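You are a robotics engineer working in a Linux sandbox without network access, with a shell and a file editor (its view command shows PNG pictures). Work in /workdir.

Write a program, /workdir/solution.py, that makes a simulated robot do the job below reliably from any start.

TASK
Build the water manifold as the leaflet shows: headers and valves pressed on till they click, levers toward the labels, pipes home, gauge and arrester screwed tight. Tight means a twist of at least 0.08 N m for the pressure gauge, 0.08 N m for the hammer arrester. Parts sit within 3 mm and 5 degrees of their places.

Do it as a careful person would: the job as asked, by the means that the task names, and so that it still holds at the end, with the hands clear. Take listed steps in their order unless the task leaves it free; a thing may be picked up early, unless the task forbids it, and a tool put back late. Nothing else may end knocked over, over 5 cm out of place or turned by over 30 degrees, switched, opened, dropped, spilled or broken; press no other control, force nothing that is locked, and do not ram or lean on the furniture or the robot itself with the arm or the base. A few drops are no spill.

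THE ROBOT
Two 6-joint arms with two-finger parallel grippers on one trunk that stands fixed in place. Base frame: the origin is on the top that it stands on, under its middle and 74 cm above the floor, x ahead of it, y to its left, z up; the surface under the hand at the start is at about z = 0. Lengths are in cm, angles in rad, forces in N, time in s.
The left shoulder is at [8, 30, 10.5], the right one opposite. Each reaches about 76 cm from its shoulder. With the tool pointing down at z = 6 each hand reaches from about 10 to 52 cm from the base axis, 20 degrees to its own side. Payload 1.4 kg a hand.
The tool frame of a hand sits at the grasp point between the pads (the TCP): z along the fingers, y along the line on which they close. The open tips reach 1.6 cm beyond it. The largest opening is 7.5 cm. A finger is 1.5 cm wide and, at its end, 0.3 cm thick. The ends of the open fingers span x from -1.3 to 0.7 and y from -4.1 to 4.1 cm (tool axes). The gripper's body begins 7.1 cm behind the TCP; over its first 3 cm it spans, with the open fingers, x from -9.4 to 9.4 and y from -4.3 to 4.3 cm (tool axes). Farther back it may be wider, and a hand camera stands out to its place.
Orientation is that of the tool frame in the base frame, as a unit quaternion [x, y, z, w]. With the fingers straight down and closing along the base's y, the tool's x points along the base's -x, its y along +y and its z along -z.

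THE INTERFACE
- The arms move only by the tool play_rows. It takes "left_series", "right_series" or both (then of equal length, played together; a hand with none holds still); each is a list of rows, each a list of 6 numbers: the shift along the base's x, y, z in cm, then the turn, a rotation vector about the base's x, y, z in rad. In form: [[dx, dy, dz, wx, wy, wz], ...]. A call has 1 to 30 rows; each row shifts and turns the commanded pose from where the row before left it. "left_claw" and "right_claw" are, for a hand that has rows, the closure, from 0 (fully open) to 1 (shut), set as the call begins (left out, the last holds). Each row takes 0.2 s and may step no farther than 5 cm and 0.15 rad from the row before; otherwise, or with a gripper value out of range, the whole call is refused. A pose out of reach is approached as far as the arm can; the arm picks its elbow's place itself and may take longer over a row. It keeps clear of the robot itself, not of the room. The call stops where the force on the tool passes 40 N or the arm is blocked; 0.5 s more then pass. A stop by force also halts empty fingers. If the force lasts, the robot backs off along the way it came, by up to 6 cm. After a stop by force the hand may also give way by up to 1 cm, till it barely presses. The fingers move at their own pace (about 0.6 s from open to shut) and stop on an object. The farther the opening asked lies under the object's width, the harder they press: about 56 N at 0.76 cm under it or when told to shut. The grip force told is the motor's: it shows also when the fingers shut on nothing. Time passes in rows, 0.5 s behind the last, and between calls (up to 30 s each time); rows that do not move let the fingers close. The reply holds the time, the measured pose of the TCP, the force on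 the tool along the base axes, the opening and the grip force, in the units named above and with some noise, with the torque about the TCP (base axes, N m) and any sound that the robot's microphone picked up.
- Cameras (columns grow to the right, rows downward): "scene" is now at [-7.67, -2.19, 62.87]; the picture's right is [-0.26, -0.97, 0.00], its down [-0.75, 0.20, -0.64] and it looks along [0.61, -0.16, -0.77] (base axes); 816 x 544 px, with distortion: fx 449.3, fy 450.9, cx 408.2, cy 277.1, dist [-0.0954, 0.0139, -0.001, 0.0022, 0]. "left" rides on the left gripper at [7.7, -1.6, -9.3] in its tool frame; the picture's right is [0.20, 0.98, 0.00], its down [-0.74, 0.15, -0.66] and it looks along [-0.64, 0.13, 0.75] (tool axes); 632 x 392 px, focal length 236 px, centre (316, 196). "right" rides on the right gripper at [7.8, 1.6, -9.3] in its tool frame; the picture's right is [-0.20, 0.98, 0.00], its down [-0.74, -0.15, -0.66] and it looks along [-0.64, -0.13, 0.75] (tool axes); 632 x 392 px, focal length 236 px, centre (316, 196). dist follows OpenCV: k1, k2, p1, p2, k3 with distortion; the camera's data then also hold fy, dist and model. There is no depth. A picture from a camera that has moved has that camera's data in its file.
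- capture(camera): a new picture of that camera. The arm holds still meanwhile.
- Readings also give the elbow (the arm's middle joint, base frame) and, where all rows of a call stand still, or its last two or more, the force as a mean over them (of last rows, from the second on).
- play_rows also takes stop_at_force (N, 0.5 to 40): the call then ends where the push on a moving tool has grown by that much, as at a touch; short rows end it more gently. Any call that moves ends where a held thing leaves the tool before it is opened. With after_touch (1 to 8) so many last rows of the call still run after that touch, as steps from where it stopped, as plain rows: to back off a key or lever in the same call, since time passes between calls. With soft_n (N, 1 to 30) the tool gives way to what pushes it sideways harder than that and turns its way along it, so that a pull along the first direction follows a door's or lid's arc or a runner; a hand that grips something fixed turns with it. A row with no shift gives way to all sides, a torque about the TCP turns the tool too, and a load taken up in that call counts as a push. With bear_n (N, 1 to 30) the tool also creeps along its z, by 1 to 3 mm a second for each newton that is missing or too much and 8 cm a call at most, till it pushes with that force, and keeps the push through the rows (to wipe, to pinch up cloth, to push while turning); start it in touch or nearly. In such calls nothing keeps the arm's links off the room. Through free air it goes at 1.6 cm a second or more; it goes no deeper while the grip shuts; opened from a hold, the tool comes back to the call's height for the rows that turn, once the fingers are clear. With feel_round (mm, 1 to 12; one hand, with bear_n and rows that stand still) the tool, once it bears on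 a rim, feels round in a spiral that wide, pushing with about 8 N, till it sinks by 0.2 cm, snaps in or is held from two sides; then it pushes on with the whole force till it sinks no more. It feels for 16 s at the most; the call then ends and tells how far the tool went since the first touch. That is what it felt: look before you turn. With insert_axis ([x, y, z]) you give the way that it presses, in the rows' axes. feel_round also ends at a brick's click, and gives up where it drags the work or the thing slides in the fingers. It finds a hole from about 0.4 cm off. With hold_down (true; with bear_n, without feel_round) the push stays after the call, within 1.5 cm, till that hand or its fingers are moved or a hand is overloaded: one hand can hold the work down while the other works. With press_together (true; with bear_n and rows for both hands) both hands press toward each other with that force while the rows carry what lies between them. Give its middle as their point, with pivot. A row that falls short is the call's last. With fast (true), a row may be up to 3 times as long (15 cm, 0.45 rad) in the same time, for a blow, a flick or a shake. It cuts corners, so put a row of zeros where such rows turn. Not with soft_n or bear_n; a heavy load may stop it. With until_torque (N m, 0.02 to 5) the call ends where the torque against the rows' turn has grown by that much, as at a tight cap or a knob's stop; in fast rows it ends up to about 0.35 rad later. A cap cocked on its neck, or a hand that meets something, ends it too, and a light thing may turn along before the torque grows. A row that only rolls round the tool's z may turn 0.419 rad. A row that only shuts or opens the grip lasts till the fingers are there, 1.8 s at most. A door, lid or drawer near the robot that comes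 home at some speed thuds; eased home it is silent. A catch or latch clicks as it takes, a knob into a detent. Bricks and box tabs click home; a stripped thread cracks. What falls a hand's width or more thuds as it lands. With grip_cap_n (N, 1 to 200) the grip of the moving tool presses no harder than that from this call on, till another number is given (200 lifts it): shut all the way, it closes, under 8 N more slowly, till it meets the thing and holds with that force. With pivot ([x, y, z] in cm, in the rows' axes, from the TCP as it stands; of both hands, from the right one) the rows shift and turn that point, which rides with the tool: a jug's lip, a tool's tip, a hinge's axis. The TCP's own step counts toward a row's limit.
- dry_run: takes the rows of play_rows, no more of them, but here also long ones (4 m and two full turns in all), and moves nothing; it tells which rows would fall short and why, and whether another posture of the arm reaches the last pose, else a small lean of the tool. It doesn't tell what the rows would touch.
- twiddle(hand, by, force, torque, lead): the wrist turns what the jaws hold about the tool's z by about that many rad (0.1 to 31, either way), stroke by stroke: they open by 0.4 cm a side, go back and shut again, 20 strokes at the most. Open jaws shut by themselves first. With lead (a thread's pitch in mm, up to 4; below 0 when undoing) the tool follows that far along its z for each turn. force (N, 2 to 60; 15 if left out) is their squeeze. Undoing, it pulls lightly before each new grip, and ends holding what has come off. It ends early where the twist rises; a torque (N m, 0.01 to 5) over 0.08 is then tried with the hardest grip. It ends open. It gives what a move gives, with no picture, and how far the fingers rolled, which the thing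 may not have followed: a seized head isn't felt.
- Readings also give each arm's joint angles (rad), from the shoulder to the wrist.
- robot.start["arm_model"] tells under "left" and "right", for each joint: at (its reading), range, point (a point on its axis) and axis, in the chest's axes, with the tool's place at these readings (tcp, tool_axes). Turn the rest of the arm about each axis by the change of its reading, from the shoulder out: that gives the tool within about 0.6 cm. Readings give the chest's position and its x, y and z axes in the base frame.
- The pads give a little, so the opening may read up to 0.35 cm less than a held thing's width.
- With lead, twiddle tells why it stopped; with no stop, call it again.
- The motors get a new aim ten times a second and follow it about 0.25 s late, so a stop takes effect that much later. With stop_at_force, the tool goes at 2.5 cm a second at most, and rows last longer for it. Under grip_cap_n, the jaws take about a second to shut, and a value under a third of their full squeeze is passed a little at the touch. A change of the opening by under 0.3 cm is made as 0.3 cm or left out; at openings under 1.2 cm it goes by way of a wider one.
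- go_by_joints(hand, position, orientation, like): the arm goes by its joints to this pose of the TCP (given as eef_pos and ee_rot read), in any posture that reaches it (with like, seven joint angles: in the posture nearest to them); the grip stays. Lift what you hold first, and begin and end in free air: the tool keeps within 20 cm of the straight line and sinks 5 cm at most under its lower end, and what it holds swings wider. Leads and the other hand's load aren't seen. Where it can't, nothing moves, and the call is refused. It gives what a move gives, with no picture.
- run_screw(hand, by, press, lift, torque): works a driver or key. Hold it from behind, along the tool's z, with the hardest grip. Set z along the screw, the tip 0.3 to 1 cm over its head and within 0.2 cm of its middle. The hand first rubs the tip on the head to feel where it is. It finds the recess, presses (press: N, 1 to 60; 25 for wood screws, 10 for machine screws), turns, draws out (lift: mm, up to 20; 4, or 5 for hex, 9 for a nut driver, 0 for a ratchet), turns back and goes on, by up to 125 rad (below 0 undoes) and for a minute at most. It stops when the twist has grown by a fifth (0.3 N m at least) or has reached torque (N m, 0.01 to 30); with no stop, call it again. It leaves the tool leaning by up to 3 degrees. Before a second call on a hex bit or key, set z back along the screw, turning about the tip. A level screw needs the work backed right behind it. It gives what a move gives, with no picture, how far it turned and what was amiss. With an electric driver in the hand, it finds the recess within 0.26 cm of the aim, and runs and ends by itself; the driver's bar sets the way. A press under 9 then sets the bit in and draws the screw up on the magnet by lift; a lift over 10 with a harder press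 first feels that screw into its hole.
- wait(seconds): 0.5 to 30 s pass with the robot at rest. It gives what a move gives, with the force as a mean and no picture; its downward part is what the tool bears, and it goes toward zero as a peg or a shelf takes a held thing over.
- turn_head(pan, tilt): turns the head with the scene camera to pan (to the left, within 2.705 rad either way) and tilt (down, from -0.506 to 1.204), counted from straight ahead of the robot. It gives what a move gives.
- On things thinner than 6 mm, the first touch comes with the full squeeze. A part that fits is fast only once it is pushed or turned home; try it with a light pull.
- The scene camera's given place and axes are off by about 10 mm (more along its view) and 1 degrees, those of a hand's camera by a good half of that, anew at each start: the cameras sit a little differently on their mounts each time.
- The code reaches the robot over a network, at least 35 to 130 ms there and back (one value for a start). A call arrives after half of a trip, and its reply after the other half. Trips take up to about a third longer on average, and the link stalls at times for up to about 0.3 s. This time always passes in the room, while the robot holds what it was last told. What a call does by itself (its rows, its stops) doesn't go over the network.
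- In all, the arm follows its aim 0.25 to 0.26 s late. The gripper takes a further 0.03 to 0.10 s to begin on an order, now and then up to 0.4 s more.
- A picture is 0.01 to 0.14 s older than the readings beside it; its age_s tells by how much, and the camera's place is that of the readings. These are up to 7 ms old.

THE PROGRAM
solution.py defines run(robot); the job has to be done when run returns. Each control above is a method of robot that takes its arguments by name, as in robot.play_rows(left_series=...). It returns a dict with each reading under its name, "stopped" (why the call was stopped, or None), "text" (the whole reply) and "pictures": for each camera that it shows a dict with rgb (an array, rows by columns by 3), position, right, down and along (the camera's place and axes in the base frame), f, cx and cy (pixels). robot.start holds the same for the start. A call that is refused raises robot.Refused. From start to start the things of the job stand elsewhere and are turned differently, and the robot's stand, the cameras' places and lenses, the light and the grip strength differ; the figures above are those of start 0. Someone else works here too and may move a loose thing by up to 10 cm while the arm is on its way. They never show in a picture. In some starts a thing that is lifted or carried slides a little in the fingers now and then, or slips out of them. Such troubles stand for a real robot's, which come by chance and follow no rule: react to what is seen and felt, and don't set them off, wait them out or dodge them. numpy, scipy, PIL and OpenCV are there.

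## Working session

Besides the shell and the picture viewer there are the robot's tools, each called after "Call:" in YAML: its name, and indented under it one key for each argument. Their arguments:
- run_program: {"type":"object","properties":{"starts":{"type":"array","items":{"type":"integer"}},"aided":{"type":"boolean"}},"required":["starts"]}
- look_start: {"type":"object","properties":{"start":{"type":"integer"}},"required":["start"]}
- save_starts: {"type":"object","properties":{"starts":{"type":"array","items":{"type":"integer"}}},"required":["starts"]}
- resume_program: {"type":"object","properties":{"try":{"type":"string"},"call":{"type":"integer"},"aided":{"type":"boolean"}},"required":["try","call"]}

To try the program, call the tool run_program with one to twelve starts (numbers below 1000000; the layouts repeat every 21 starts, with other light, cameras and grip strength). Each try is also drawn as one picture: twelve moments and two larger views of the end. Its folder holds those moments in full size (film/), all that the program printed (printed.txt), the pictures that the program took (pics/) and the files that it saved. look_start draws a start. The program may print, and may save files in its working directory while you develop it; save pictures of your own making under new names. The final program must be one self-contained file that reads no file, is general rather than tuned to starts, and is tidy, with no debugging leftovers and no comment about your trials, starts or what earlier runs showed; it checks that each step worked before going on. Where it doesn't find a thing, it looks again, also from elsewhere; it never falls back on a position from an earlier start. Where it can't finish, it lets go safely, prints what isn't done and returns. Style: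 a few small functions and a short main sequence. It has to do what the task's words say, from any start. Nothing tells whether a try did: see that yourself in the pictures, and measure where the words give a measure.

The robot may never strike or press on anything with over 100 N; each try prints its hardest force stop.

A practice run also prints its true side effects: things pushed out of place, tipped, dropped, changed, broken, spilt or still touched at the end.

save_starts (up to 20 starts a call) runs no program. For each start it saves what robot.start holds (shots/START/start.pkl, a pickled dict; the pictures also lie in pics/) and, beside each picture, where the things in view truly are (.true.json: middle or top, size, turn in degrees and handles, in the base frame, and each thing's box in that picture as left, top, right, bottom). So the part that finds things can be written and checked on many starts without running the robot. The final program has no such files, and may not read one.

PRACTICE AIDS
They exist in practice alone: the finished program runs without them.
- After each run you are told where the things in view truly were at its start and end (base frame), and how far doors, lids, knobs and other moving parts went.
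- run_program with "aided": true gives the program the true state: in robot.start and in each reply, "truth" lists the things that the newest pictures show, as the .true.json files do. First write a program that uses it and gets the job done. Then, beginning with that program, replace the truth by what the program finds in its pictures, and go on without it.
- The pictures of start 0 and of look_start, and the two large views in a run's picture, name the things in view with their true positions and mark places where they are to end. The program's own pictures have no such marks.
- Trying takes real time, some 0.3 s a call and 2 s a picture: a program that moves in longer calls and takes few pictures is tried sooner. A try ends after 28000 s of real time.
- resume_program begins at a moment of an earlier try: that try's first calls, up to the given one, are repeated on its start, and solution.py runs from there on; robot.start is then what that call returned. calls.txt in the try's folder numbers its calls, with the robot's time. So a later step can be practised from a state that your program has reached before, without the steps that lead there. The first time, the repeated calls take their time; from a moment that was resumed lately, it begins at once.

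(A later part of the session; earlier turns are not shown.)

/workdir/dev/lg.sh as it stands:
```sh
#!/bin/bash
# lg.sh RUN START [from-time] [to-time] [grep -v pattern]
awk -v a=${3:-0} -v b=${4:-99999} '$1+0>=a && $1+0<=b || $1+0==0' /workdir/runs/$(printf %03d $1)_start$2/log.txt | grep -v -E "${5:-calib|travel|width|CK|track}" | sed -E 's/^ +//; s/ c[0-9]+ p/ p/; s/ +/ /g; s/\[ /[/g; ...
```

Call:
run_program:
  starts: [1,2]
  aided: true

```text
start 1: the program ran to its end; ended at 811 s after 353 calls; force stops 0; side effects: pipe gauge is still touched; pipe valve4 is still touched; picture: runs/016_start1/film.png
truly, at the start (base frame, cm): blue plastic pipe middle [40.8, -35.0, 5.4], turned -90.0 degrees; blue plastic pipe middle [40.8, -41.0, 5.4], turned -90.0 degrees; blue plastic pipe middle [40.8, -47.0, 5.4], turned -90.0 degrees; white plastic pipe middle [47.8, -35.0, 5.4], turned -90.0 degrees; red plastic pipe middle [47.8, -41.0, 5.4], turned -90.0 degrees; red plastic pipe middle [47.8, -47.0, 5.4], turned -90.0 degrees; cold water header middle [36.1, 13.5, 3.7], turned 0.0 degrees; pressure gauge middle [23.2, 28.1, 3.2], turned 112.0 degrees; blue lever valve middle [14.5, -53.8, 1.1], turned -149.0 degrees; blue lever valve middle [14.4, -19.5, 1.1], turned -106.0 degrees; blue lever valve middle [24.8, -50.6, 2.0], turned 62.0 degrees; blue lever valve middle [47.4, -30.9, 2.0], turned -87.0 degrees; hot water header middle [36.1, 20.5, 3.7], turned 0.0 degrees; hammer arrester middle [47.3, 31.3, 2.2], turned -50.0 degrees; red lever valve middle [33.8, -42.4, 2.0], turned 133.0 degrees; red lever valve middle [47.1, -57.5, 1.3], turned -42.0 degrees
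truly, at the end (base frame, cm): blue plastic pipe middle [40.8, -35.0, 5.4], turned -90.0 degrees; blue plastic pipe middle [40.8, -41.0, 5.4], turned -90.0 degrees; blue plastic pipe middle [40.8, -47.0, 5.4], turned -90.0 degrees; white plastic pipe middle [47.8, -35.0, 5.4], turned -90.0 degrees; red plastic pipe middle [47.8, -41.0, 5.4], turned -90.0 degrees; red plastic pipe middle [47.8, -47.0, 5.4], turned -90.0 degrees; cold water header middle [32.8, -9.5, 4.6], turned -90.0 degrees; pressure gauge middle [12.3, 28.9, 2.5], turned -178.0 degrees; blue lever valve middle [14.5, -53.8, 1.1], turned -149.0 degrees; blue lever valve middle [14.4, -19.6, 1.1], turned -106.0 degrees; blue lever valve middle [24.8, -50.6, 2.0], turned 62.0 degrees; blue lever valve middle [47.4, -30.9, 2.0], turned -87.0 degrees; hot water header middle [42.8, -4.0, 4.6], turned -90.0 degrees; hammer arrester middle [42.8, -13.0, 9.8], turned 144.0 degrees; red lever valve middle [22.4, -28.1, 6.2], turned -5.0 degrees; red lever valve middle [47.1, -57.5, 1.3], turned -42.0 degrees
gave up 3
gave up 4
Traceback (most recent call last):
  File "solution.py", line 1661, in run
    try: _run(Spy(robot))
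         ~~~~^^^^^^^^^^^^
  File "solution.py", line 1565, in run
    fill(bench, seat)
    ~~~~^^^^^^^^^^^^^
  File "solution.py", line 1655, in fill
    try: _fill(b, seat)
         ~~~~~^^^^^^^^^
  File "solution.py", line 1544, in fill
    raise Setback("the %s can't be fitted" % seat.kind.name)
<run_path>.Setback: the red lever valve can't be fitted

start 2: the program ran to its end; ended at 270 s after 130 calls; force stops 0; side effects: pipe hot is still touched; picture: runs/016_start2/film.png
truly, at the start (base frame, cm): blue plastic pipe middle [40.8, -35.0, 5.4], turned -90.0 degrees; blue plastic pipe middle [40.8, -41.0, 5.4], turned -90.0 degrees; blue plastic pipe middle [40.8, -47.0, 5.4], turned -90.0 degrees; white plastic pipe middle [47.8, -35.0, 5.4], turned -90.0 degrees; red plastic pipe middle [47.8, -41.0, 5.4], turned -90.0 degrees; red plastic pipe middle [47.8, -47.0, 5.4], turned -90.0 degrees; cold water header middle [36.1, 13.5, 3.7], turned 0.0 degrees; pressure gauge middle [27.5, 25.8, 3.2], turned -90.0 degrees; blue lever valve middle [16.9, -21.3, 1.6], turned -166.0 degrees; blue lever valve middle [16.8, -53.6, 1.1], turned -12.0 degrees; blue lever valve middle [30.6, -37.4, 2.0], turned 66.0 degrees; blue lever valve middle [31.3, -34.0, 4.3], turned -90.0 degrees; hot water header middle [46.1, 19.1, 2.5], turned 5.0 degrees; hammer arrester middle [39.0, 32.2, 2.2], turned 81.0 degrees; red lever valve middle [45.6, -52.5, 2.0], turned -104.0 degrees; red lever valve middle [37.7, -55.2, 1.7], turned -135.0 degrees
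truly, at the end (base frame, cm): blue plastic pipe middle [40.8, -35.0, 5.4], turned -90.0 degrees; blue plastic pipe middle [40.8, -41.0, 5.4], turned -90.0 degrees; blue plastic pipe middle [40.8, -47.0, 5.4], turned -90.0 degrees; white plastic pipe middle [47.8, -35.0, 5.4], turned -90.0 degrees; red plastic pipe middle [47.8, -41.0, 5.4], turned -90.0 degrees; red plastic pipe middle [47.8, -47.0, 5.4], turned -90.0 degrees; cold water header middle [36.1, 13.5, 3.7], turned 0.0 degrees; pressure gauge middle [27.5, 25.8, 3.2], turned -90.0 degrees; blue lever valve middle [16.9, -21.3, 1.6], turned -166.0 degrees; blue lever valve middle [16.8, -53.6, 1.1], turned -12.0 degrees; blue lever valve middle [30.6, -37.4, 2.0], turned 66.0 degrees; blue lever valve middle [31.3, -34.0, 4.3], turned -90.0 degrees; hot water header middle [42.1, -4.5, 9.2], turned -90.0 degrees; red lever valve middle [45.6, -52.5, 2.0], turned -104.0 degrees; red lever valve middle [37.7, -55.2, 1.7], turned -135.0 degrees; manifold mounting plate middle [36.3, -10.0, 2.7], turned -90.0 degrees
gave up 0
Traceback (most recent call last):
  File "solution.py", line 1661, in run
    try: _run(Spy(robot))
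         ~~~~^^^^^^^^^^^^
  File "solution.py", line 1565, in run
    fill(bench, seat)
    ~~~~^^^^^^^^^^^^^
  File "solution.py", line 1655, in fill
    try: _fill(b, seat)
         ~~~~~^^^^^^^^^
  File "solution.py", line 1544, in fill
    raise Setback("the %s can't be fitted" % seat.kind.name)
<run_path>.Setback: the hot water header can't be fitted
```

```bash
cd /workdir; W=170 dev/lg.sh 16 2 100 400 'calib|width|CK|track|settle|travel' | head -60
```

```text
112.5 p20 update blue leve [17.6 -21.2 1.7] 0.81
120.9 p21 update blue leve [16.9 -54. 1.2] 0.78; blue leve [30.9 -38.1 2. ] 0.81
125.7 p22 update red lever [46.1 -53.2 2. ] 0.84; red lever [38. -55.9 1.6] 0.71; blue plas [41.3 -41.2 5.4] 0.94; blue leve [31.1 -37.9 2. ] 0.69; blue plas [41.3 -47.5 
130.2 p23 update blue leve [31.1 -37.6 2. ] 0.78; blue plas [41.5 -41.3 5.4] 0.96; blue plas [41.4 -47.4 5.4] 0.89; blue leve [31.8 -34.2 4.3] 0.34
134.8 p24 update blue leve [31.1 -37.7 2. ] 0.76; blue plas [41.7 -41.6 5.4] 0.93; blue leve [31.4 -34.1 4.5] 0.44
140.0 p25 update blue leve [31. -37.8 2.1] 0.73; blue plas [41.5 -41.8 5.4] 0.93; blue plas [41.7 -35.6 5.4] 0.96; blue leve [31.8 -34.4 4.3] 0.57
150.1 p25 say play_rows right hand out of reach, approached as far as the arm can: row 4 (row 4: the arm would meet the robot's body; short by 0.1 cm and 0.07 rad)
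155.0 p26 update blue leve [17.5 -21.5 1.8] 0.63
171.5 p27 update hot water [46.7 18.7 2.6] 0.74; pressure [28.5 25.7 3.2] 0.81; cold wate [36.7 13.4 3.8] 0.83; hammer ar [40.1 31.8 2.2] 0.79
176.6 p28 update hammer ar [40.4 32.4 2.2] 0.79; pressure [29. 26.1 3.2] 0.68
180.4 p29 update pressure [28.9 25.9 3.3] 0.84; hammer ar [40.3 32.1 2.1] 0.79; hammer ar [30.3 13.7 2.1] 0.55
184.4 p30 update cold wate [37. 13.2 3.9] 0.70; pressure [28.8 25.5 3.3] 0.39; red lever [39.3 19.4 4.4] 0.32
188.1 p31 update cold wate [37.1 13.6 3.8] 0.78; hot water [47.1 20.1 3.2] 0.68; hammer ar [40.3 32.1 2.1] 0.69; pressure [28.9 25.9 3.3] 0.56
188.1 p31 SEAT 0 hot water header
188.1 p31 PLAN hot water header [47.13 20.07 3.22] left steps 1 h[0. -2.8 1.6] w4.8/4.8 tilt 22->20 to [44. -2. 2.] up1 cost 0.5
197.9 p32 pre 0.56 [0.29 0.05 -0. ] [0.03 0.52 -0.69]
206.3 p33 load [0.54, 0.54, 0.47, 0.47] 4 0.54 200 [0.09 -0.04 -0.32|-0.8 0.7 -0.5]
206.3 p33 held est-true [-0.11 1.64 1.16] true [46.4, 18.9, 6.2] yaw 5.00 tilt 90
206.3 p33 PLAN hot water header [47.77 20.09 7.36] left steps 1 h[0. -2.8 1.6] w2.8/4.8 tilt 23->22 to [44. -2. 2.] up1 cost 0.0
214.1 p34 load [0.48, 0.48, 0.47, 0.35] 4 0.48 192 [0.03 -0.01 -0.04|0.2 0.2 0.3]
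214.1 p34 held est-true [1.15 0.04 1.18] true [42.2, -4.2, 8.9] yaw -90.00 tilt 92
214.1 p34 lineup [0.62 -0.17 2.24] [-0.85 -1.13 0.69]
217.4 p35 load [0.58, 0.51, 0.46, 0.53] 4 0.58 192 [-0.00 -0.01 0.07|-0.1 -1.5 -0.0]
217.4 p35 held est-true [1.09 0.11 1.32] true [41.8, -4.1, 6.2] yaw -90.00 tilt 90
217.4 p35 lineup [0.13 -0.11 -0.46] [-1.4 0.09 0.15]
220.7 p36 load [0.56, 0.56, 0.47, 0.36] 4 0.56 187 [-0.00 -0.00 0.03|-0.0 0.1 0.2]
220.7 p36 held est-true [1.08 0.08 1.11] true [41.9, -4.4, 8.4] yaw -90.00 tilt 92
220.7 p36 lineup [0.33 -0.42 1.59] [-1.74 -1.6 -0.16]
224.2 p37 load [0.58, 0.54, 0.44, 0.47] 4 0.58 191 [-0.01 -0.00 -0.02|-0.1 -0.2 0.1]
224.2 p37 held est-true [1.25 0.18 1.17] true [41.6, -4.2, 7.3] yaw -90.00 tilt 91
224.2 p37 lineup [0.05 -0.18 0.6 ] [-0.96 -0.56 -0.06]
227.7 p38 load [0.62, 0.6, 0.45, 0.52] 4 0.62 190 [0.00 0.00 -0.01|-0.2 0.0 0.1]
227.7 p38 held est-true [1.24 0.19 1.15] true [41.8, -4.2, 6.8] yaw -90.00 tilt 90
227.7 p38 lineup [0.2 -0.15 0.04] [-0.42 -0.43 -0.07]
230.9 p39 load [0.6, 0.62, 0.45, 0.37] 4 0.60 189 [-0.02 0.01 0.01|-0.1 -0.1 0.1]
230.9 p39 held est-true [1.2 0.11 1.16] true [41.6, -4.0, 6.7] yaw -90.00 tilt 90
230.9 p39 lineup [-0.04 -0.03 0.01] [-0.1 0.28 -0.15]
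237.3 p40 load [0.16, 0.41, 0.42, 0.4] 20 0.42 207 [0.70 0.02 -0.25|-0.3 20.4 0.2]
237.3 p40 held est-true [1.2 0.09 -0.22] true [41.6, -4.3, 5.0] yaw -90.00 tilt 91
237.3 p40 down [0.02 0.4 1.34] [19.08 -0.8 -0.28] [1.4, -2.6, 3.2]
240.5 p40 press 5 [-0.17 -0.3 0.17] [-0.08 1.05 0.34] [1.2, -1.8, 4.6] 2.78
242.1 p40 press 10 [-0.34 -0.29 0.04] [0.19 1.63 0.73] [-1.8, 1.0, 5.7] 2.78
243.7 p40 press 15 [-0.39 -0.19 -0.11] [0.61 2.23 0.68] [-0.8, 1.3, 10.3] 2.78
245.3 p40 press 20 [-0.54 -0.1 -0.27] [0.92 3.01 0.91] [-0.5, 0.6, 15.7] 2.78
246.9 p40 press 25 [-0.81 0.05 -0.55] [1.51 4.15 0.92] [1.7, -0.6, 19.7] 2.78
248.6 p40 press 30 [-1.04 -0.01 -0.87] [1.84 5. 0.87] [1.2, 0.2, 25.8] 2.78
249.8 p40 say play_rows stops so far: 1 / stopped in row 4 (left hand): the arm was blocked; the commanded pose is now the measured one
250.7 p40 say go_by_joints stops so far: 1
252.5 p40 say play_rows stops so far: 1
253.3 p40 say play_rows stops so far: 1
253.3 p41 load [0.17, 0.68, 0.16, 0.19] 4 0.68 249 [-0.96 0.15 -1.61|-3.0 9.0 2.7]
253.3 p41 held est-true [1.35 -0.01 1.04] true [41.9, -4.5, 9.1] yaw -90.00 tilt 90
253.3 p41 PLAN hot water header [44.38 -4.9 10.14] NONE
254.7 p41 say play_rows stops so far: 1
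254.7 p42 load [0.71, 0.71, 0.39, 0.43] 4 0.71 252 [-0.01 0.03 -0.00|-0.5 -0.1 0.5]
254.7 p42 held est-true [1.35 -0.02 1.06] true [41.9, -4.5, 9.1] yaw -90.00 tilt 90
254.7 p42 PLAN hot water header [44.39 -4.91 10.16] NONE
256.2 p42 say play_rows stops so far: 1
256.2 p43 load [0.72, 0.72, 0.43, 0.33] 4 0.72 248 [-0.00 0.00 0.00|-0.1 0.0 0.1]
256.2 p43 held est-true [1.37 -0.02 1.06] true [41.9, -4.5, 9.1] yaw -90.00 tilt 90
```

```bash
cd /workdir; W=170 dev/lg.sh 16 1 130 900 'calib|width|CK|track|settle|travel|held est|  load|lineup|twist|update' | grep -v ' load ' | head -120
```

```text
186.3 p31 SEAT 0 hot water header
195.8 p32 PLAN hot water header [36.36 21.37 3.75] left steps 1 h[0. -2.8 1.6] w4.8/4.8 tilt 20->20 to [44. -0. 2.] up1 cost 0.4
204.2 p33 pre 0.72 [0.1 0.23 -0.04] [2.44 0.5 0.38]
213.1 p34 PLAN hot water header [36.94 21.23 7.38] left steps 1 h[0. -2.8 1.6] w2.8/4.8 tilt 20->20 to [44. -0. 2.] up1 cost 0.0
235.2 p39 down [0.06 0.01 0.39] [-0.46 0.31 -0.08] [1.8, -2.1, 0.6]
237.4 p39 press 5 [-0.09 0.06 -0.05] [-0.08 0.34 -0.33] [-2.8, 2.3, 1.6] 2.77
239.1 p39 press 10 [-0.09 0.14 -0.14] [0.09 0.51 -0.29] [1.1, -0.4, 5.7] 2.77
240.7 p39 press 15 [-0.05 0.18 -0.23] [0.26 0.36 -0.26] [2.6, -1.5, 13.2] 2.77
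242.3 p39 press 20 [-0.09 0.21 -0.36] [0.33 0.45 -0.28] [-0.5, -0.3, 16.1] 2.77
243.9 p39 say play_rows heard: snap
243.9 p39 press 25 [-0.2 0.32 -0.67] [0.66 0.63 -0.24] [1.3, -0.4, 20.4] 2.77
245.2 p39 unloaded [-0.13 -0.01 -0.08] [-0.32 0.24 -0.31] [-3.1, 1.5, -3.7] 2.77
249.1 p40 seen [0.84, 0.82, 0.81] [-0.01 0.03 -0.05|-0.2 0.4 -0.2]
249.1 p40 DONE hot water header true-seat [-0. 0. 0.] true [42.8, -4.0, 4.6] yaw -90.00 tilt 0 [1.8, 7.4]
249.1 p40 SEAT 1 cold water header
249.1 p40 PLAN cold water header [36.39 14.55 3.97] left steps 1 h[0. -8.2 1.6] w4.8/4.8 tilt 19->20 to [34. -0. 2.] up1 cost 0.4
258.1 p41 pre 0.66 [-0.05 0.09 -0.04] [2.12 -0.1 0.97]
265.9 p42 PLAN cold water header [36.58 14.5 6.92] left steps 1 h[0. -8.2 1.6] w2.8/4.8 tilt 18->18 to [34. -0. 2.] up1 cost 0.0
290.2 p47 down [-0.03 -0. 0.25] [0.17 0.71 0.03] [0.7, 0.3, -4.4]
292.5 p47 press 5 [-0.09 0.08 0.02] [0.21 0.67 0.09] [3.2, -4.0, -0.2] 2.79
294.1 p47 press 10 [-0.09 0.16 -0.03] [0.46 0.74 -0.01] [2.3, -0.9, 1.6] 2.79
295.7 p47 press 15 [-0.14 0.2 -0.12] [0.8 0.74 -0.1 ] [-0.6, 0.7, 5.7] 2.79
297.3 p47 press 20 [-0.15 0.24 -0.22] [0.88 0.66 -0.08] [-1.0, 0.7, 11.9] 2.79
298.9 p47 press 25 [-0.1 0.34 -0.36] [0.88 0.67 -0.09] [-0.3, -0.2, 15.5] 2.79
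300.6 p47 say play_rows heard: snap
300.6 p47 press 30 [-0.21 0.4 -0.53] [0.97 0.74 -0.18] [-1.1, 0.4, 21.5] 2.79
301.8 p47 unloaded [-0.1 0.12 -0.07] [-0.1 0.47 -0.04] [0.2, -1.1, -6.1] 2.79
305.4 p48 seen [0.82, 0.8, 0.83] [-0.05 0.03 -0.05|-0.2 0.1 -0.0]
305.4 p48 DONE cold water header true-seat [-0. 0. 0.] true [32.8, -9.5, 4.6] yaw -90.00 tilt 0 [1.8, 7.4]
305.4 p48 SEAT 2 hammer arrester
312.4 p49 PLAN hammer arrester [48.1 32.73 2.19] left steps 3 h[0. 0. 4.8] w4.5/4.5 tilt 11->10 to [39. 25. 2.] up0 cost 0.3
325.3 p50 pre 0.79 [-0.32 -0.2 -0.02] [-0.3 0.27 -0.55]
333.2 p51 PLAN hammer arrester [47.83 32.33 5.47] left steps 3 h[0. 0. 4.8] w2.4/4.5 tilt 11->11 to [39. 25. 2.] up0 cost 0.0
351.1 p52 PLAN hammer arrester [37. 20.89 2.13] left steps 2 h[0. 0. 4.8] w4.5/4.5 tilt 30->60 to [30. 15. 1.] up1 cost 0.6
363.2 p53 pre 0.63 [0.36 -0.74 -0.04] [-1.05 0.14 0.8 ]
371.5 p54 PLAN hammer arrester [37.54 20.13 5.99] left steps 2 h[0. 0. 4.8] w2.4/4.5 tilt 29->60 to [30. 15. 1.] up1 cost 0.0
390.2 p55 PLAN hammer arrester [30.02 14.88 5.6 ] right steps 1 h[0. 0. 4.8] w4.5/4.5 tilt 20->20 to [44. -12. 5.] up1 cost 0.1
414.6 p56 pre 0.82 [0.55 -0.18 0.02] [0.01 0.28 -0.33]
423.6 p57 PLAN hammer arrester [30.69 14.83 11.02] right steps 1 h[0. 0. 4.8] w2.4/4.5 tilt 22->20 to [44. -12. 5.] up1 cost 0.0
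444.4 p62 down [-0.02 -0.07 0.51] [0.06 0.35 -0.16] [1.3, 1.2, -0.1]
448.6 p63 seen [0.74, 0.74, 0.74] [-0.01 -0.06 0.47|0.2 0.4 -0.2]
448.6 p63 DONE hammer arrester true-seat [-0. 0. 0.5] true [42.8, -13.0, 10.3] yaw 145.00 tilt 0 [5.6, 15.0]
480.8 p63 idle [0.08, 0.05, 0.06, 0.04, 0.07, 0.07]
628.9 p64 seen [0.87, 0.87, 0.87] [-0.00 -0.03 -0.15|0.0 -0.1 0.2]
628.9 p64 DONE hammer arrester true-seat [-0. 0. 0.] true [42.8, -13.0, 9.8] yaw 144.00 tilt 0 [5.0, 14.5]
628.9 p64 SEAT 3 pressure gauge
641.2 p65 PLAN pressure gauge [23.51 29.18 3.24] right steps 1 h[0. 0. 3.5] w7.0/7.0 tilt 39->40 to [34. -23. 5.] up1 cost 1.4
660.7 p66 pre 0.65 [1.11 0.38 0.03] [-1.73 0.65 0.58]
674.3 p66 say play_rows left hand out of reach, approached as far as the arm can: row 11 (row 11: the arm would meet the other arm; short by 0.9 cm and 0.122 rad)
675.4 p66 say play_rows left hand out of reach, approached as far as the arm can: row 1 (row 1: the arm would meet the other arm; short by 1.1 cm and 0.052 rad)
676.4 p66 say play_rows left hand out of reach, approached as far as the arm can: row 1 (row 1: the arm would meet the other arm; short by 1.0 cm and 0.035 rad)
677.4 p66 say play_rows left hand out of reach, approached as far as the arm can: row 1 (row 1: the arm would meet the other arm; short by 1.0 cm and 0.017 rad)
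678.4 p66 say play_rows left hand out of reach, approached as far as the arm can: row 1 (row 1: the arm would meet the other arm; short by 1.1 cm and 0.052 rad)
679.4 p66 say play_rows left hand out of reach, approached as far as the arm can: row 1 (row 1: the arm would meet the other arm; short by 1.3 cm and 0.052 rad)
680.4 p66 say play_rows left hand out of reach, approached as far as the arm can: row 1 (row 1: the arm would meet the other arm; short by 1.2 cm and 0.035 rad)
681.4 p66 say play_rows left hand out of reach, approached as far as the arm can: row 1 (row 1: the arm would meet the other arm; short by 1.1 cm and 0.017 rad)
682.4 p66 say play_rows left hand out of reach, approached as far as the arm can: row 1 (row 1: the arm would meet the other arm; short by 1.0 cm and 0.017 rad)
683.3 p66 say play_rows left hand out of reach, approached as far as the arm can: row 1 (row 1: the arm would meet the other arm; short by 1.1 cm and 0.035 rad)
684.3 p66 say play_rows left hand out of reach, approached as far as the arm can: row 1 (row 1: the arm would meet the other arm; short by 1.0 cm and 0.035 rad)
685.3 p66 say play_rows left hand out of reach, approached as far as the arm can: row 1 (row 1: the arm would meet the other arm; short by 1.1 cm and 0.035 rad)
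685.3 p66 GAVE UP the pressure gauge can't be fitted
685.3 p66 SEAT 4 red lever valve
703.1 p67 PLAN red lever valve [47.49 -57.18 1.42] NONE
711.0 p68 PLAN red lever valve [47.49 -57.18 1.42] NONE
711.0 p68 PLAN red lever valve [34.49 -41.76 2.08] NONE
718.0 p69 PLAN red lever valve [47.6 -57.07 1.37] NONE
723.5 p70 PLAN red lever valve [34.33 -41.62 2.07] NONE
723.5 p70 PLAN red lever valve [47.6 -57.07 1.37] NONE
734.8 p71 PLAN red lever valve [34.53 -41.63 1.99] NONE
741.3 p72 PLAN red lever valve [47.83 -56.71 1.38] NONE
741.3 p72 PLAN red lever valve [34.53 -41.63 1.99] NONE
747.0 p73 PLAN red lever valve [47.76 -56.98 1.32] NONE
752.6 p74 PLAN red lever valve [34.64 -41.54 2.02] right steps 3 h[-0.5 -0.1 4.9] w4.4/5.4 tilt 10->10 to [23. -24. 2.] up0 cost 0.9
759.5 p75 pre 0.81 [0.02 -0. 0.01] [0.85 -0.13 0.2 ]
767.3 p76 PLAN red lever valve [34.36 -41.37 6.08] right steps 3 h[-0.5 -0.1 4.9] w3.4/5.4 tilt 11->11 to [23. -24. 2.] up0 cost 0.0
791.5 p77 PLAN red lever valve [47.76 -56.98 1.32] NONE
791.5 p77 PLAN red lever valve [23.42 -27.14 1.94] right steps 2 h[-0.5 -0.1 4.9] w5.4/5.4 tilt 30->60 to [24. -3. 1.] up1 cost 0.8
802.8 p78 pre 0.90 [-0.41 -0.16 0.03] [-0.42 0.72 -2.94]
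810.6 p78 GAVE UP the red lever valve can't be fitted
810.6 p78 Traceback (most recent call last):
File "solution.py", line 1661, in run
try: _run(Spy(robot))
~~~~^^^^^^^^^^^^
File "solution.py", line 1565, in run
fill(bench, seat)
~~~~^^^^^^^^^^^^^
File "solution.py", line 1655, in fill
try: _fill(b, seat)
~~~~~^^^^^^^^^
File "solution.py", line 1544, in fill
raise Setback("the %s can't be fitted" % seat.kind.name)
<run_path>.Setback: the red lever valve can't be fitted

810.6 p78 cpu total 95.68
```

View /workdir/runs/016_start1/film.png

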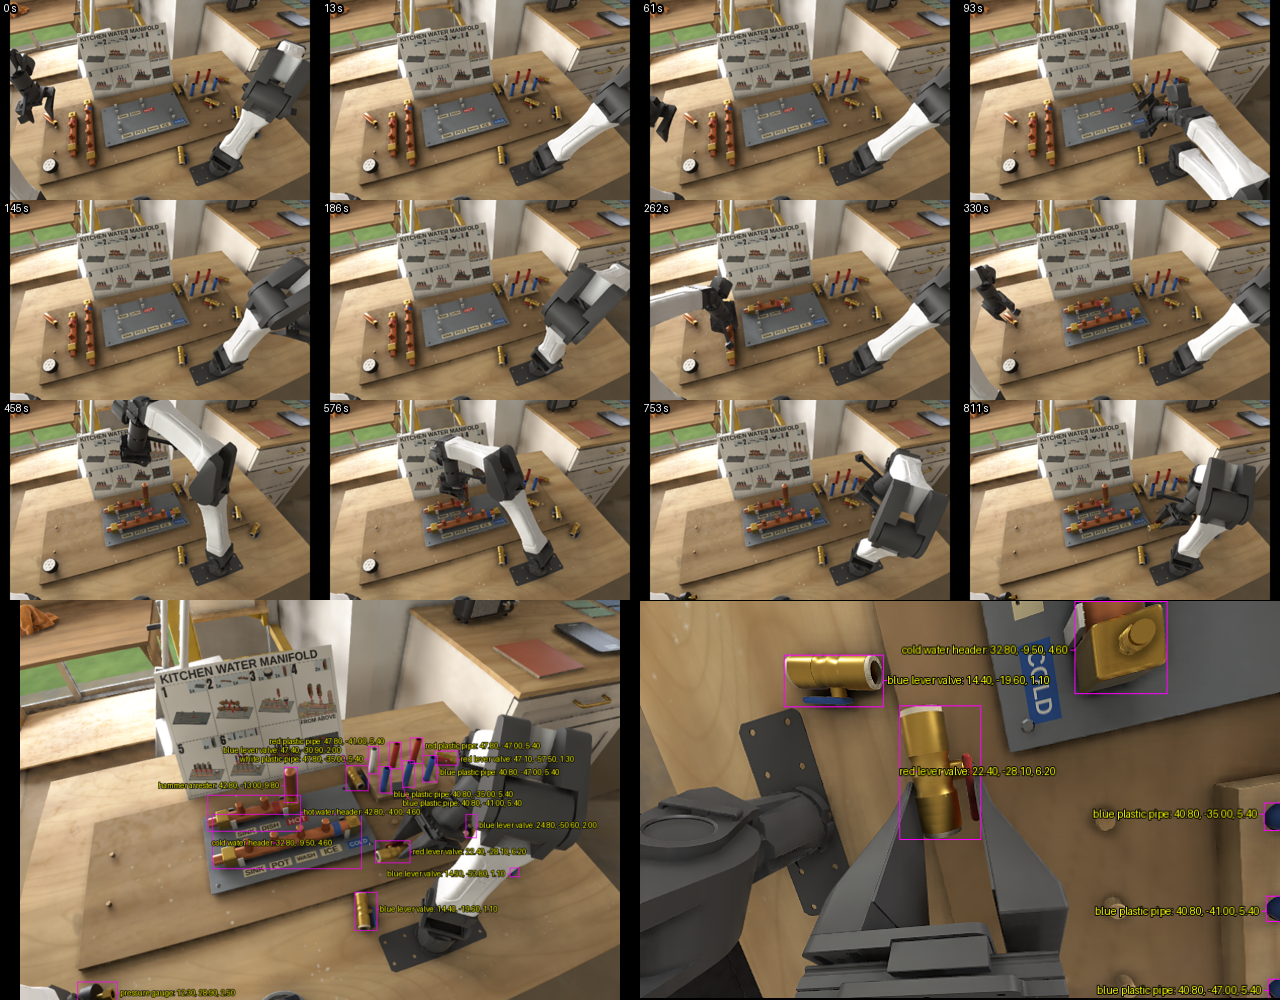

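```bash
cd /workdir; W=190 dev/lg.sh 16 1 628 705 'calib|CK|track|held est' | head -40; ls runs/016_start1/film
```

```text
628.9 p64 seen [0.87, 0.87, 0.87] [-0.00 -0.03 -0.15|0.0 -0.1 0.2]
628.9 p64 DONE hammer arrester true-seat [-0. 0. 0.] true [42.8, -13.0, 9.8] yaw 144.00 tilt 0 [5.0, 14.5]
628.9 p64 SEAT 3 pressure gauge
637.6 p64 travel right [3.67 -62.25 12.43] miss [-0.10 -0.06 -0.18|0.5 0.3 -0.3]
638.6 p64 width 7.50 -> 7.47 grip 0.10
641.2 p64 travel left [20.15 30.96 14.63] miss [0.02 -0.09 0.04|0.2 0.0 0.0]
641.2 p65 update pressure [23.5 29.2 3.2] 0.56
641.2 p65 PLAN pressure gauge [23.51 29.18 3.24] right steps 1 h[0. 0. 3.5] w7.0/7.0 tilt 39->40 to [34. -23. 5.] up1 cost 1.4
644.9 p65 travel left [26.31 43.52 14.27] miss [-0.02 -0.25 0.05|-0.4 -0.1 0.1]
645.9 p65 width 7.00 -> 6.99 grip 0.20
660.7 p65 travel right [23.51 29.39 10.66] miss [-0.12 0.45 1.99|2.7 -0.7 0.2]
660.7 p66 pre 0.65 [1.11 0.38 0.03] [-1.73 0.65 0.58]
665.3 p66 settle right miss [-0.13 0.59 2.14|2.8 -0.6 -0.3] F [-1.8, -3.8, 0.6] tare 1.29
666.5 p66 width 0 -> 0.00 grip 36.40
669.0 p66 width 7.00 -> 6.97 grip 0.00
674.3 p66 say play_rows left hand out of reach, approached as far as the arm can: row 11 (row 11: the arm would meet the other arm; short by 0.9 cm and 0.122 rad)
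675.4 p66 say play_rows left hand out of reach, approached as far as the arm can: row 1 (row 1: the arm would meet the other arm; short by 1.1 cm and 0.052 rad)
676.4 p66 say play_rows left hand out of reach, approached as far as the arm can: row 1 (row 1: the arm would meet the other arm; short by 1.0 cm and 0.035 rad)
677.4 p66 say play_rows left hand out of reach, approached as far as the arm can: row 1 (row 1: the arm would meet the other arm; short by 1.0 cm and 0.017 rad)
678.4 p66 say play_rows left hand out of reach, approached as far as the arm can: row 1 (row 1: the arm would meet the other arm; short by 1.1 cm and 0.052 rad)
679.4 p66 say play_rows left hand out of reach, approached as far as the arm can: row 1 (row 1: the arm would meet the other arm; short by 1.3 cm and 0.052 rad)
680.4 p66 say play_rows left hand out of reach, approached as far as the arm can: row 1 (row 1: the arm would meet the other arm; short by 1.2 cm and 0.035 rad)
681.4 p66 say play_rows left hand out of reach, approached as far as the arm can: row 1 (row 1: the arm would meet the other arm; short by 1.1 cm and 0.017 rad)
682.4 p66 say play_rows left hand out of reach, approached as far as the arm can: row 1 (row 1: the arm would meet the other arm; short by 1.0 cm and 0.017 rad)
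683.3 p66 say play_rows left hand out of reach, approached as far as the arm can: row 1 (row 1: the arm would meet the other arm; short by 1.1 cm and 0.035 rad)
684.3 p66 say play_rows left hand out of reach, approached as far as the arm can: row 1 (row 1: the arm would meet the other arm; short by 1.0 cm and 0.035 rad)
685.3 p66 say play_rows left hand out of reach, approached as far as the arm can: row 1 (row 1: the arm would meet the other arm; short by 1.1 cm and 0.035 rad)
685.3 p66 GAVE UP the pressure gauge can't be fitted
685.3 p66 SEAT 4 red lever valve
690.3 p66 travel left [26.33 43.62 14.19] miss [-0.00 -0.15 -0.03|-0.7 -0.0 -0.4]
691.3 p66 width 7.50 -> 7.49 grip 0.10
703.1 p66 travel right [48.44 -53.83 14.08] miss [0.07 0.00 1.14|-0.9 -1.5 -0.1]
703.1 p67 update red lever [47.5 -57.2 1.4] 0.84; red plast [48.3 -46.4 5.5] 0.73
703.1 p67 PLAN red lever valve [47.49 -57.18 1.42] NONE
File "solution.py", line 1661, in run
try: _run(Spy(robot))
~~~~^^^^^^^^^^^^
File "solution.py", line 1565, in run
fill(bench, seat)
~~~~^^^^^^^^^^^^^
00_0s.png
01_13s.png
02_61s.png
03_93s.png
04_145s.png
05_186s.png
06_262s.png
07_330s.png
08_458s.png
09_576s.png
10_753s.png
11_811s.png
```

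```bash
cd /workdir; sed -i 's/calib|travel|width|CK|track/calib|travel|width| CK |track/' dev/lg.sh; grep -E 'SETBACK|STOCK' runs/016_start1/log.txt | cut -c1-150 | head -20;  grep -E 'SETBACK|STOCK' runs/016_start2/log.txt | cut -c1-150 | head -5; cat dev/t1.py; python3 dev/t1.py 16/2/27 16/2/31 16/2/32 16/2/34
```

```text
 130.2 c48 p21 STOCK [] 16
 671.4 c282 p66 SETBACK the fingers missed the pressure gauge
 674.3 c283 p66 SETBACK the arm is out of reach
 675.4 c284 p66 SETBACK the arm is out of reach
 676.4 c285 p66 SETBACK the arm is out of reach
 677.4 c286 p66 SETBACK the arm is out of reach
 678.4 c287 p66 SETBACK the arm is out of reach
 679.4 c288 p66 SETBACK the arm is out of reach
 680.4 c289 p66 SETBACK the arm is out of reach
 681.4 c290 p66 SETBACK the arm is out of reach
 682.4 c291 p66 SETBACK the arm is out of reach
 683.3 c292 p66 SETBACK the arm is out of reach
 684.3 c293 p66 SETBACK the arm is out of reach
 685.3 c294 p66 SETBACK the arm is out of reach
 711.0 c303 p68 SETBACK no red lever valve can be gripped
 723.5 c307 p70 SETBACK no red lever valve can be gripped
 741.3 c312 p72 SETBACK no red lever valve can be gripped
 125.7 c50 p22 STOCK [] 16
 150.9 c59 p25 SETBACK the arm is out of reach
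 252.5 c106 p40 SETBACK stopped in row 4 (left hand): the arm was blocked; the commanded pose is now the measured one
 253.3 c108 p41 SETBACK no place for the hot water header
 254.7 c110 p42 SETBACK no place for the hot water header
exec(open('/workdir/dev/dv2.py').read())
ims=[]
for f in sys.argv[1:]:
    r,s,n=f.split('/'); L=load_view(f'{rundir(int(r),s)}/view{int(n):03d}.pkl'); v,arm=L.v,L.arm
    items=[]
    if arm and arm.held:
        cam=v.T; v.T=arm.mount
        seen=track(v,arm.held.kind.body,arm.held.T,[(L.hid[0][0],HERE)],(0.1,0.03,0.1,0.02,0.03,0.03)); print(f,seen.match,step_between(arm.held.T,seen.T))
        im=draw(v,[(arm.held.kind.body,seen.T,[(L.hid[0][0],HERE)]),(L.hid[0][0],HERE,[(arm.held.kind.body,seen.T)])],2,whole=True)
    else: im=draw(v,[(b,T,L.hid) for b,T in L.b.things()[2:]],2,whole=True)
    ims.append(im)
tile(ims,'a',1)
16/2/34 0.5025906735751295 [ 0.031 -0.012 -0.039  0.006  0.002  0.004]
```

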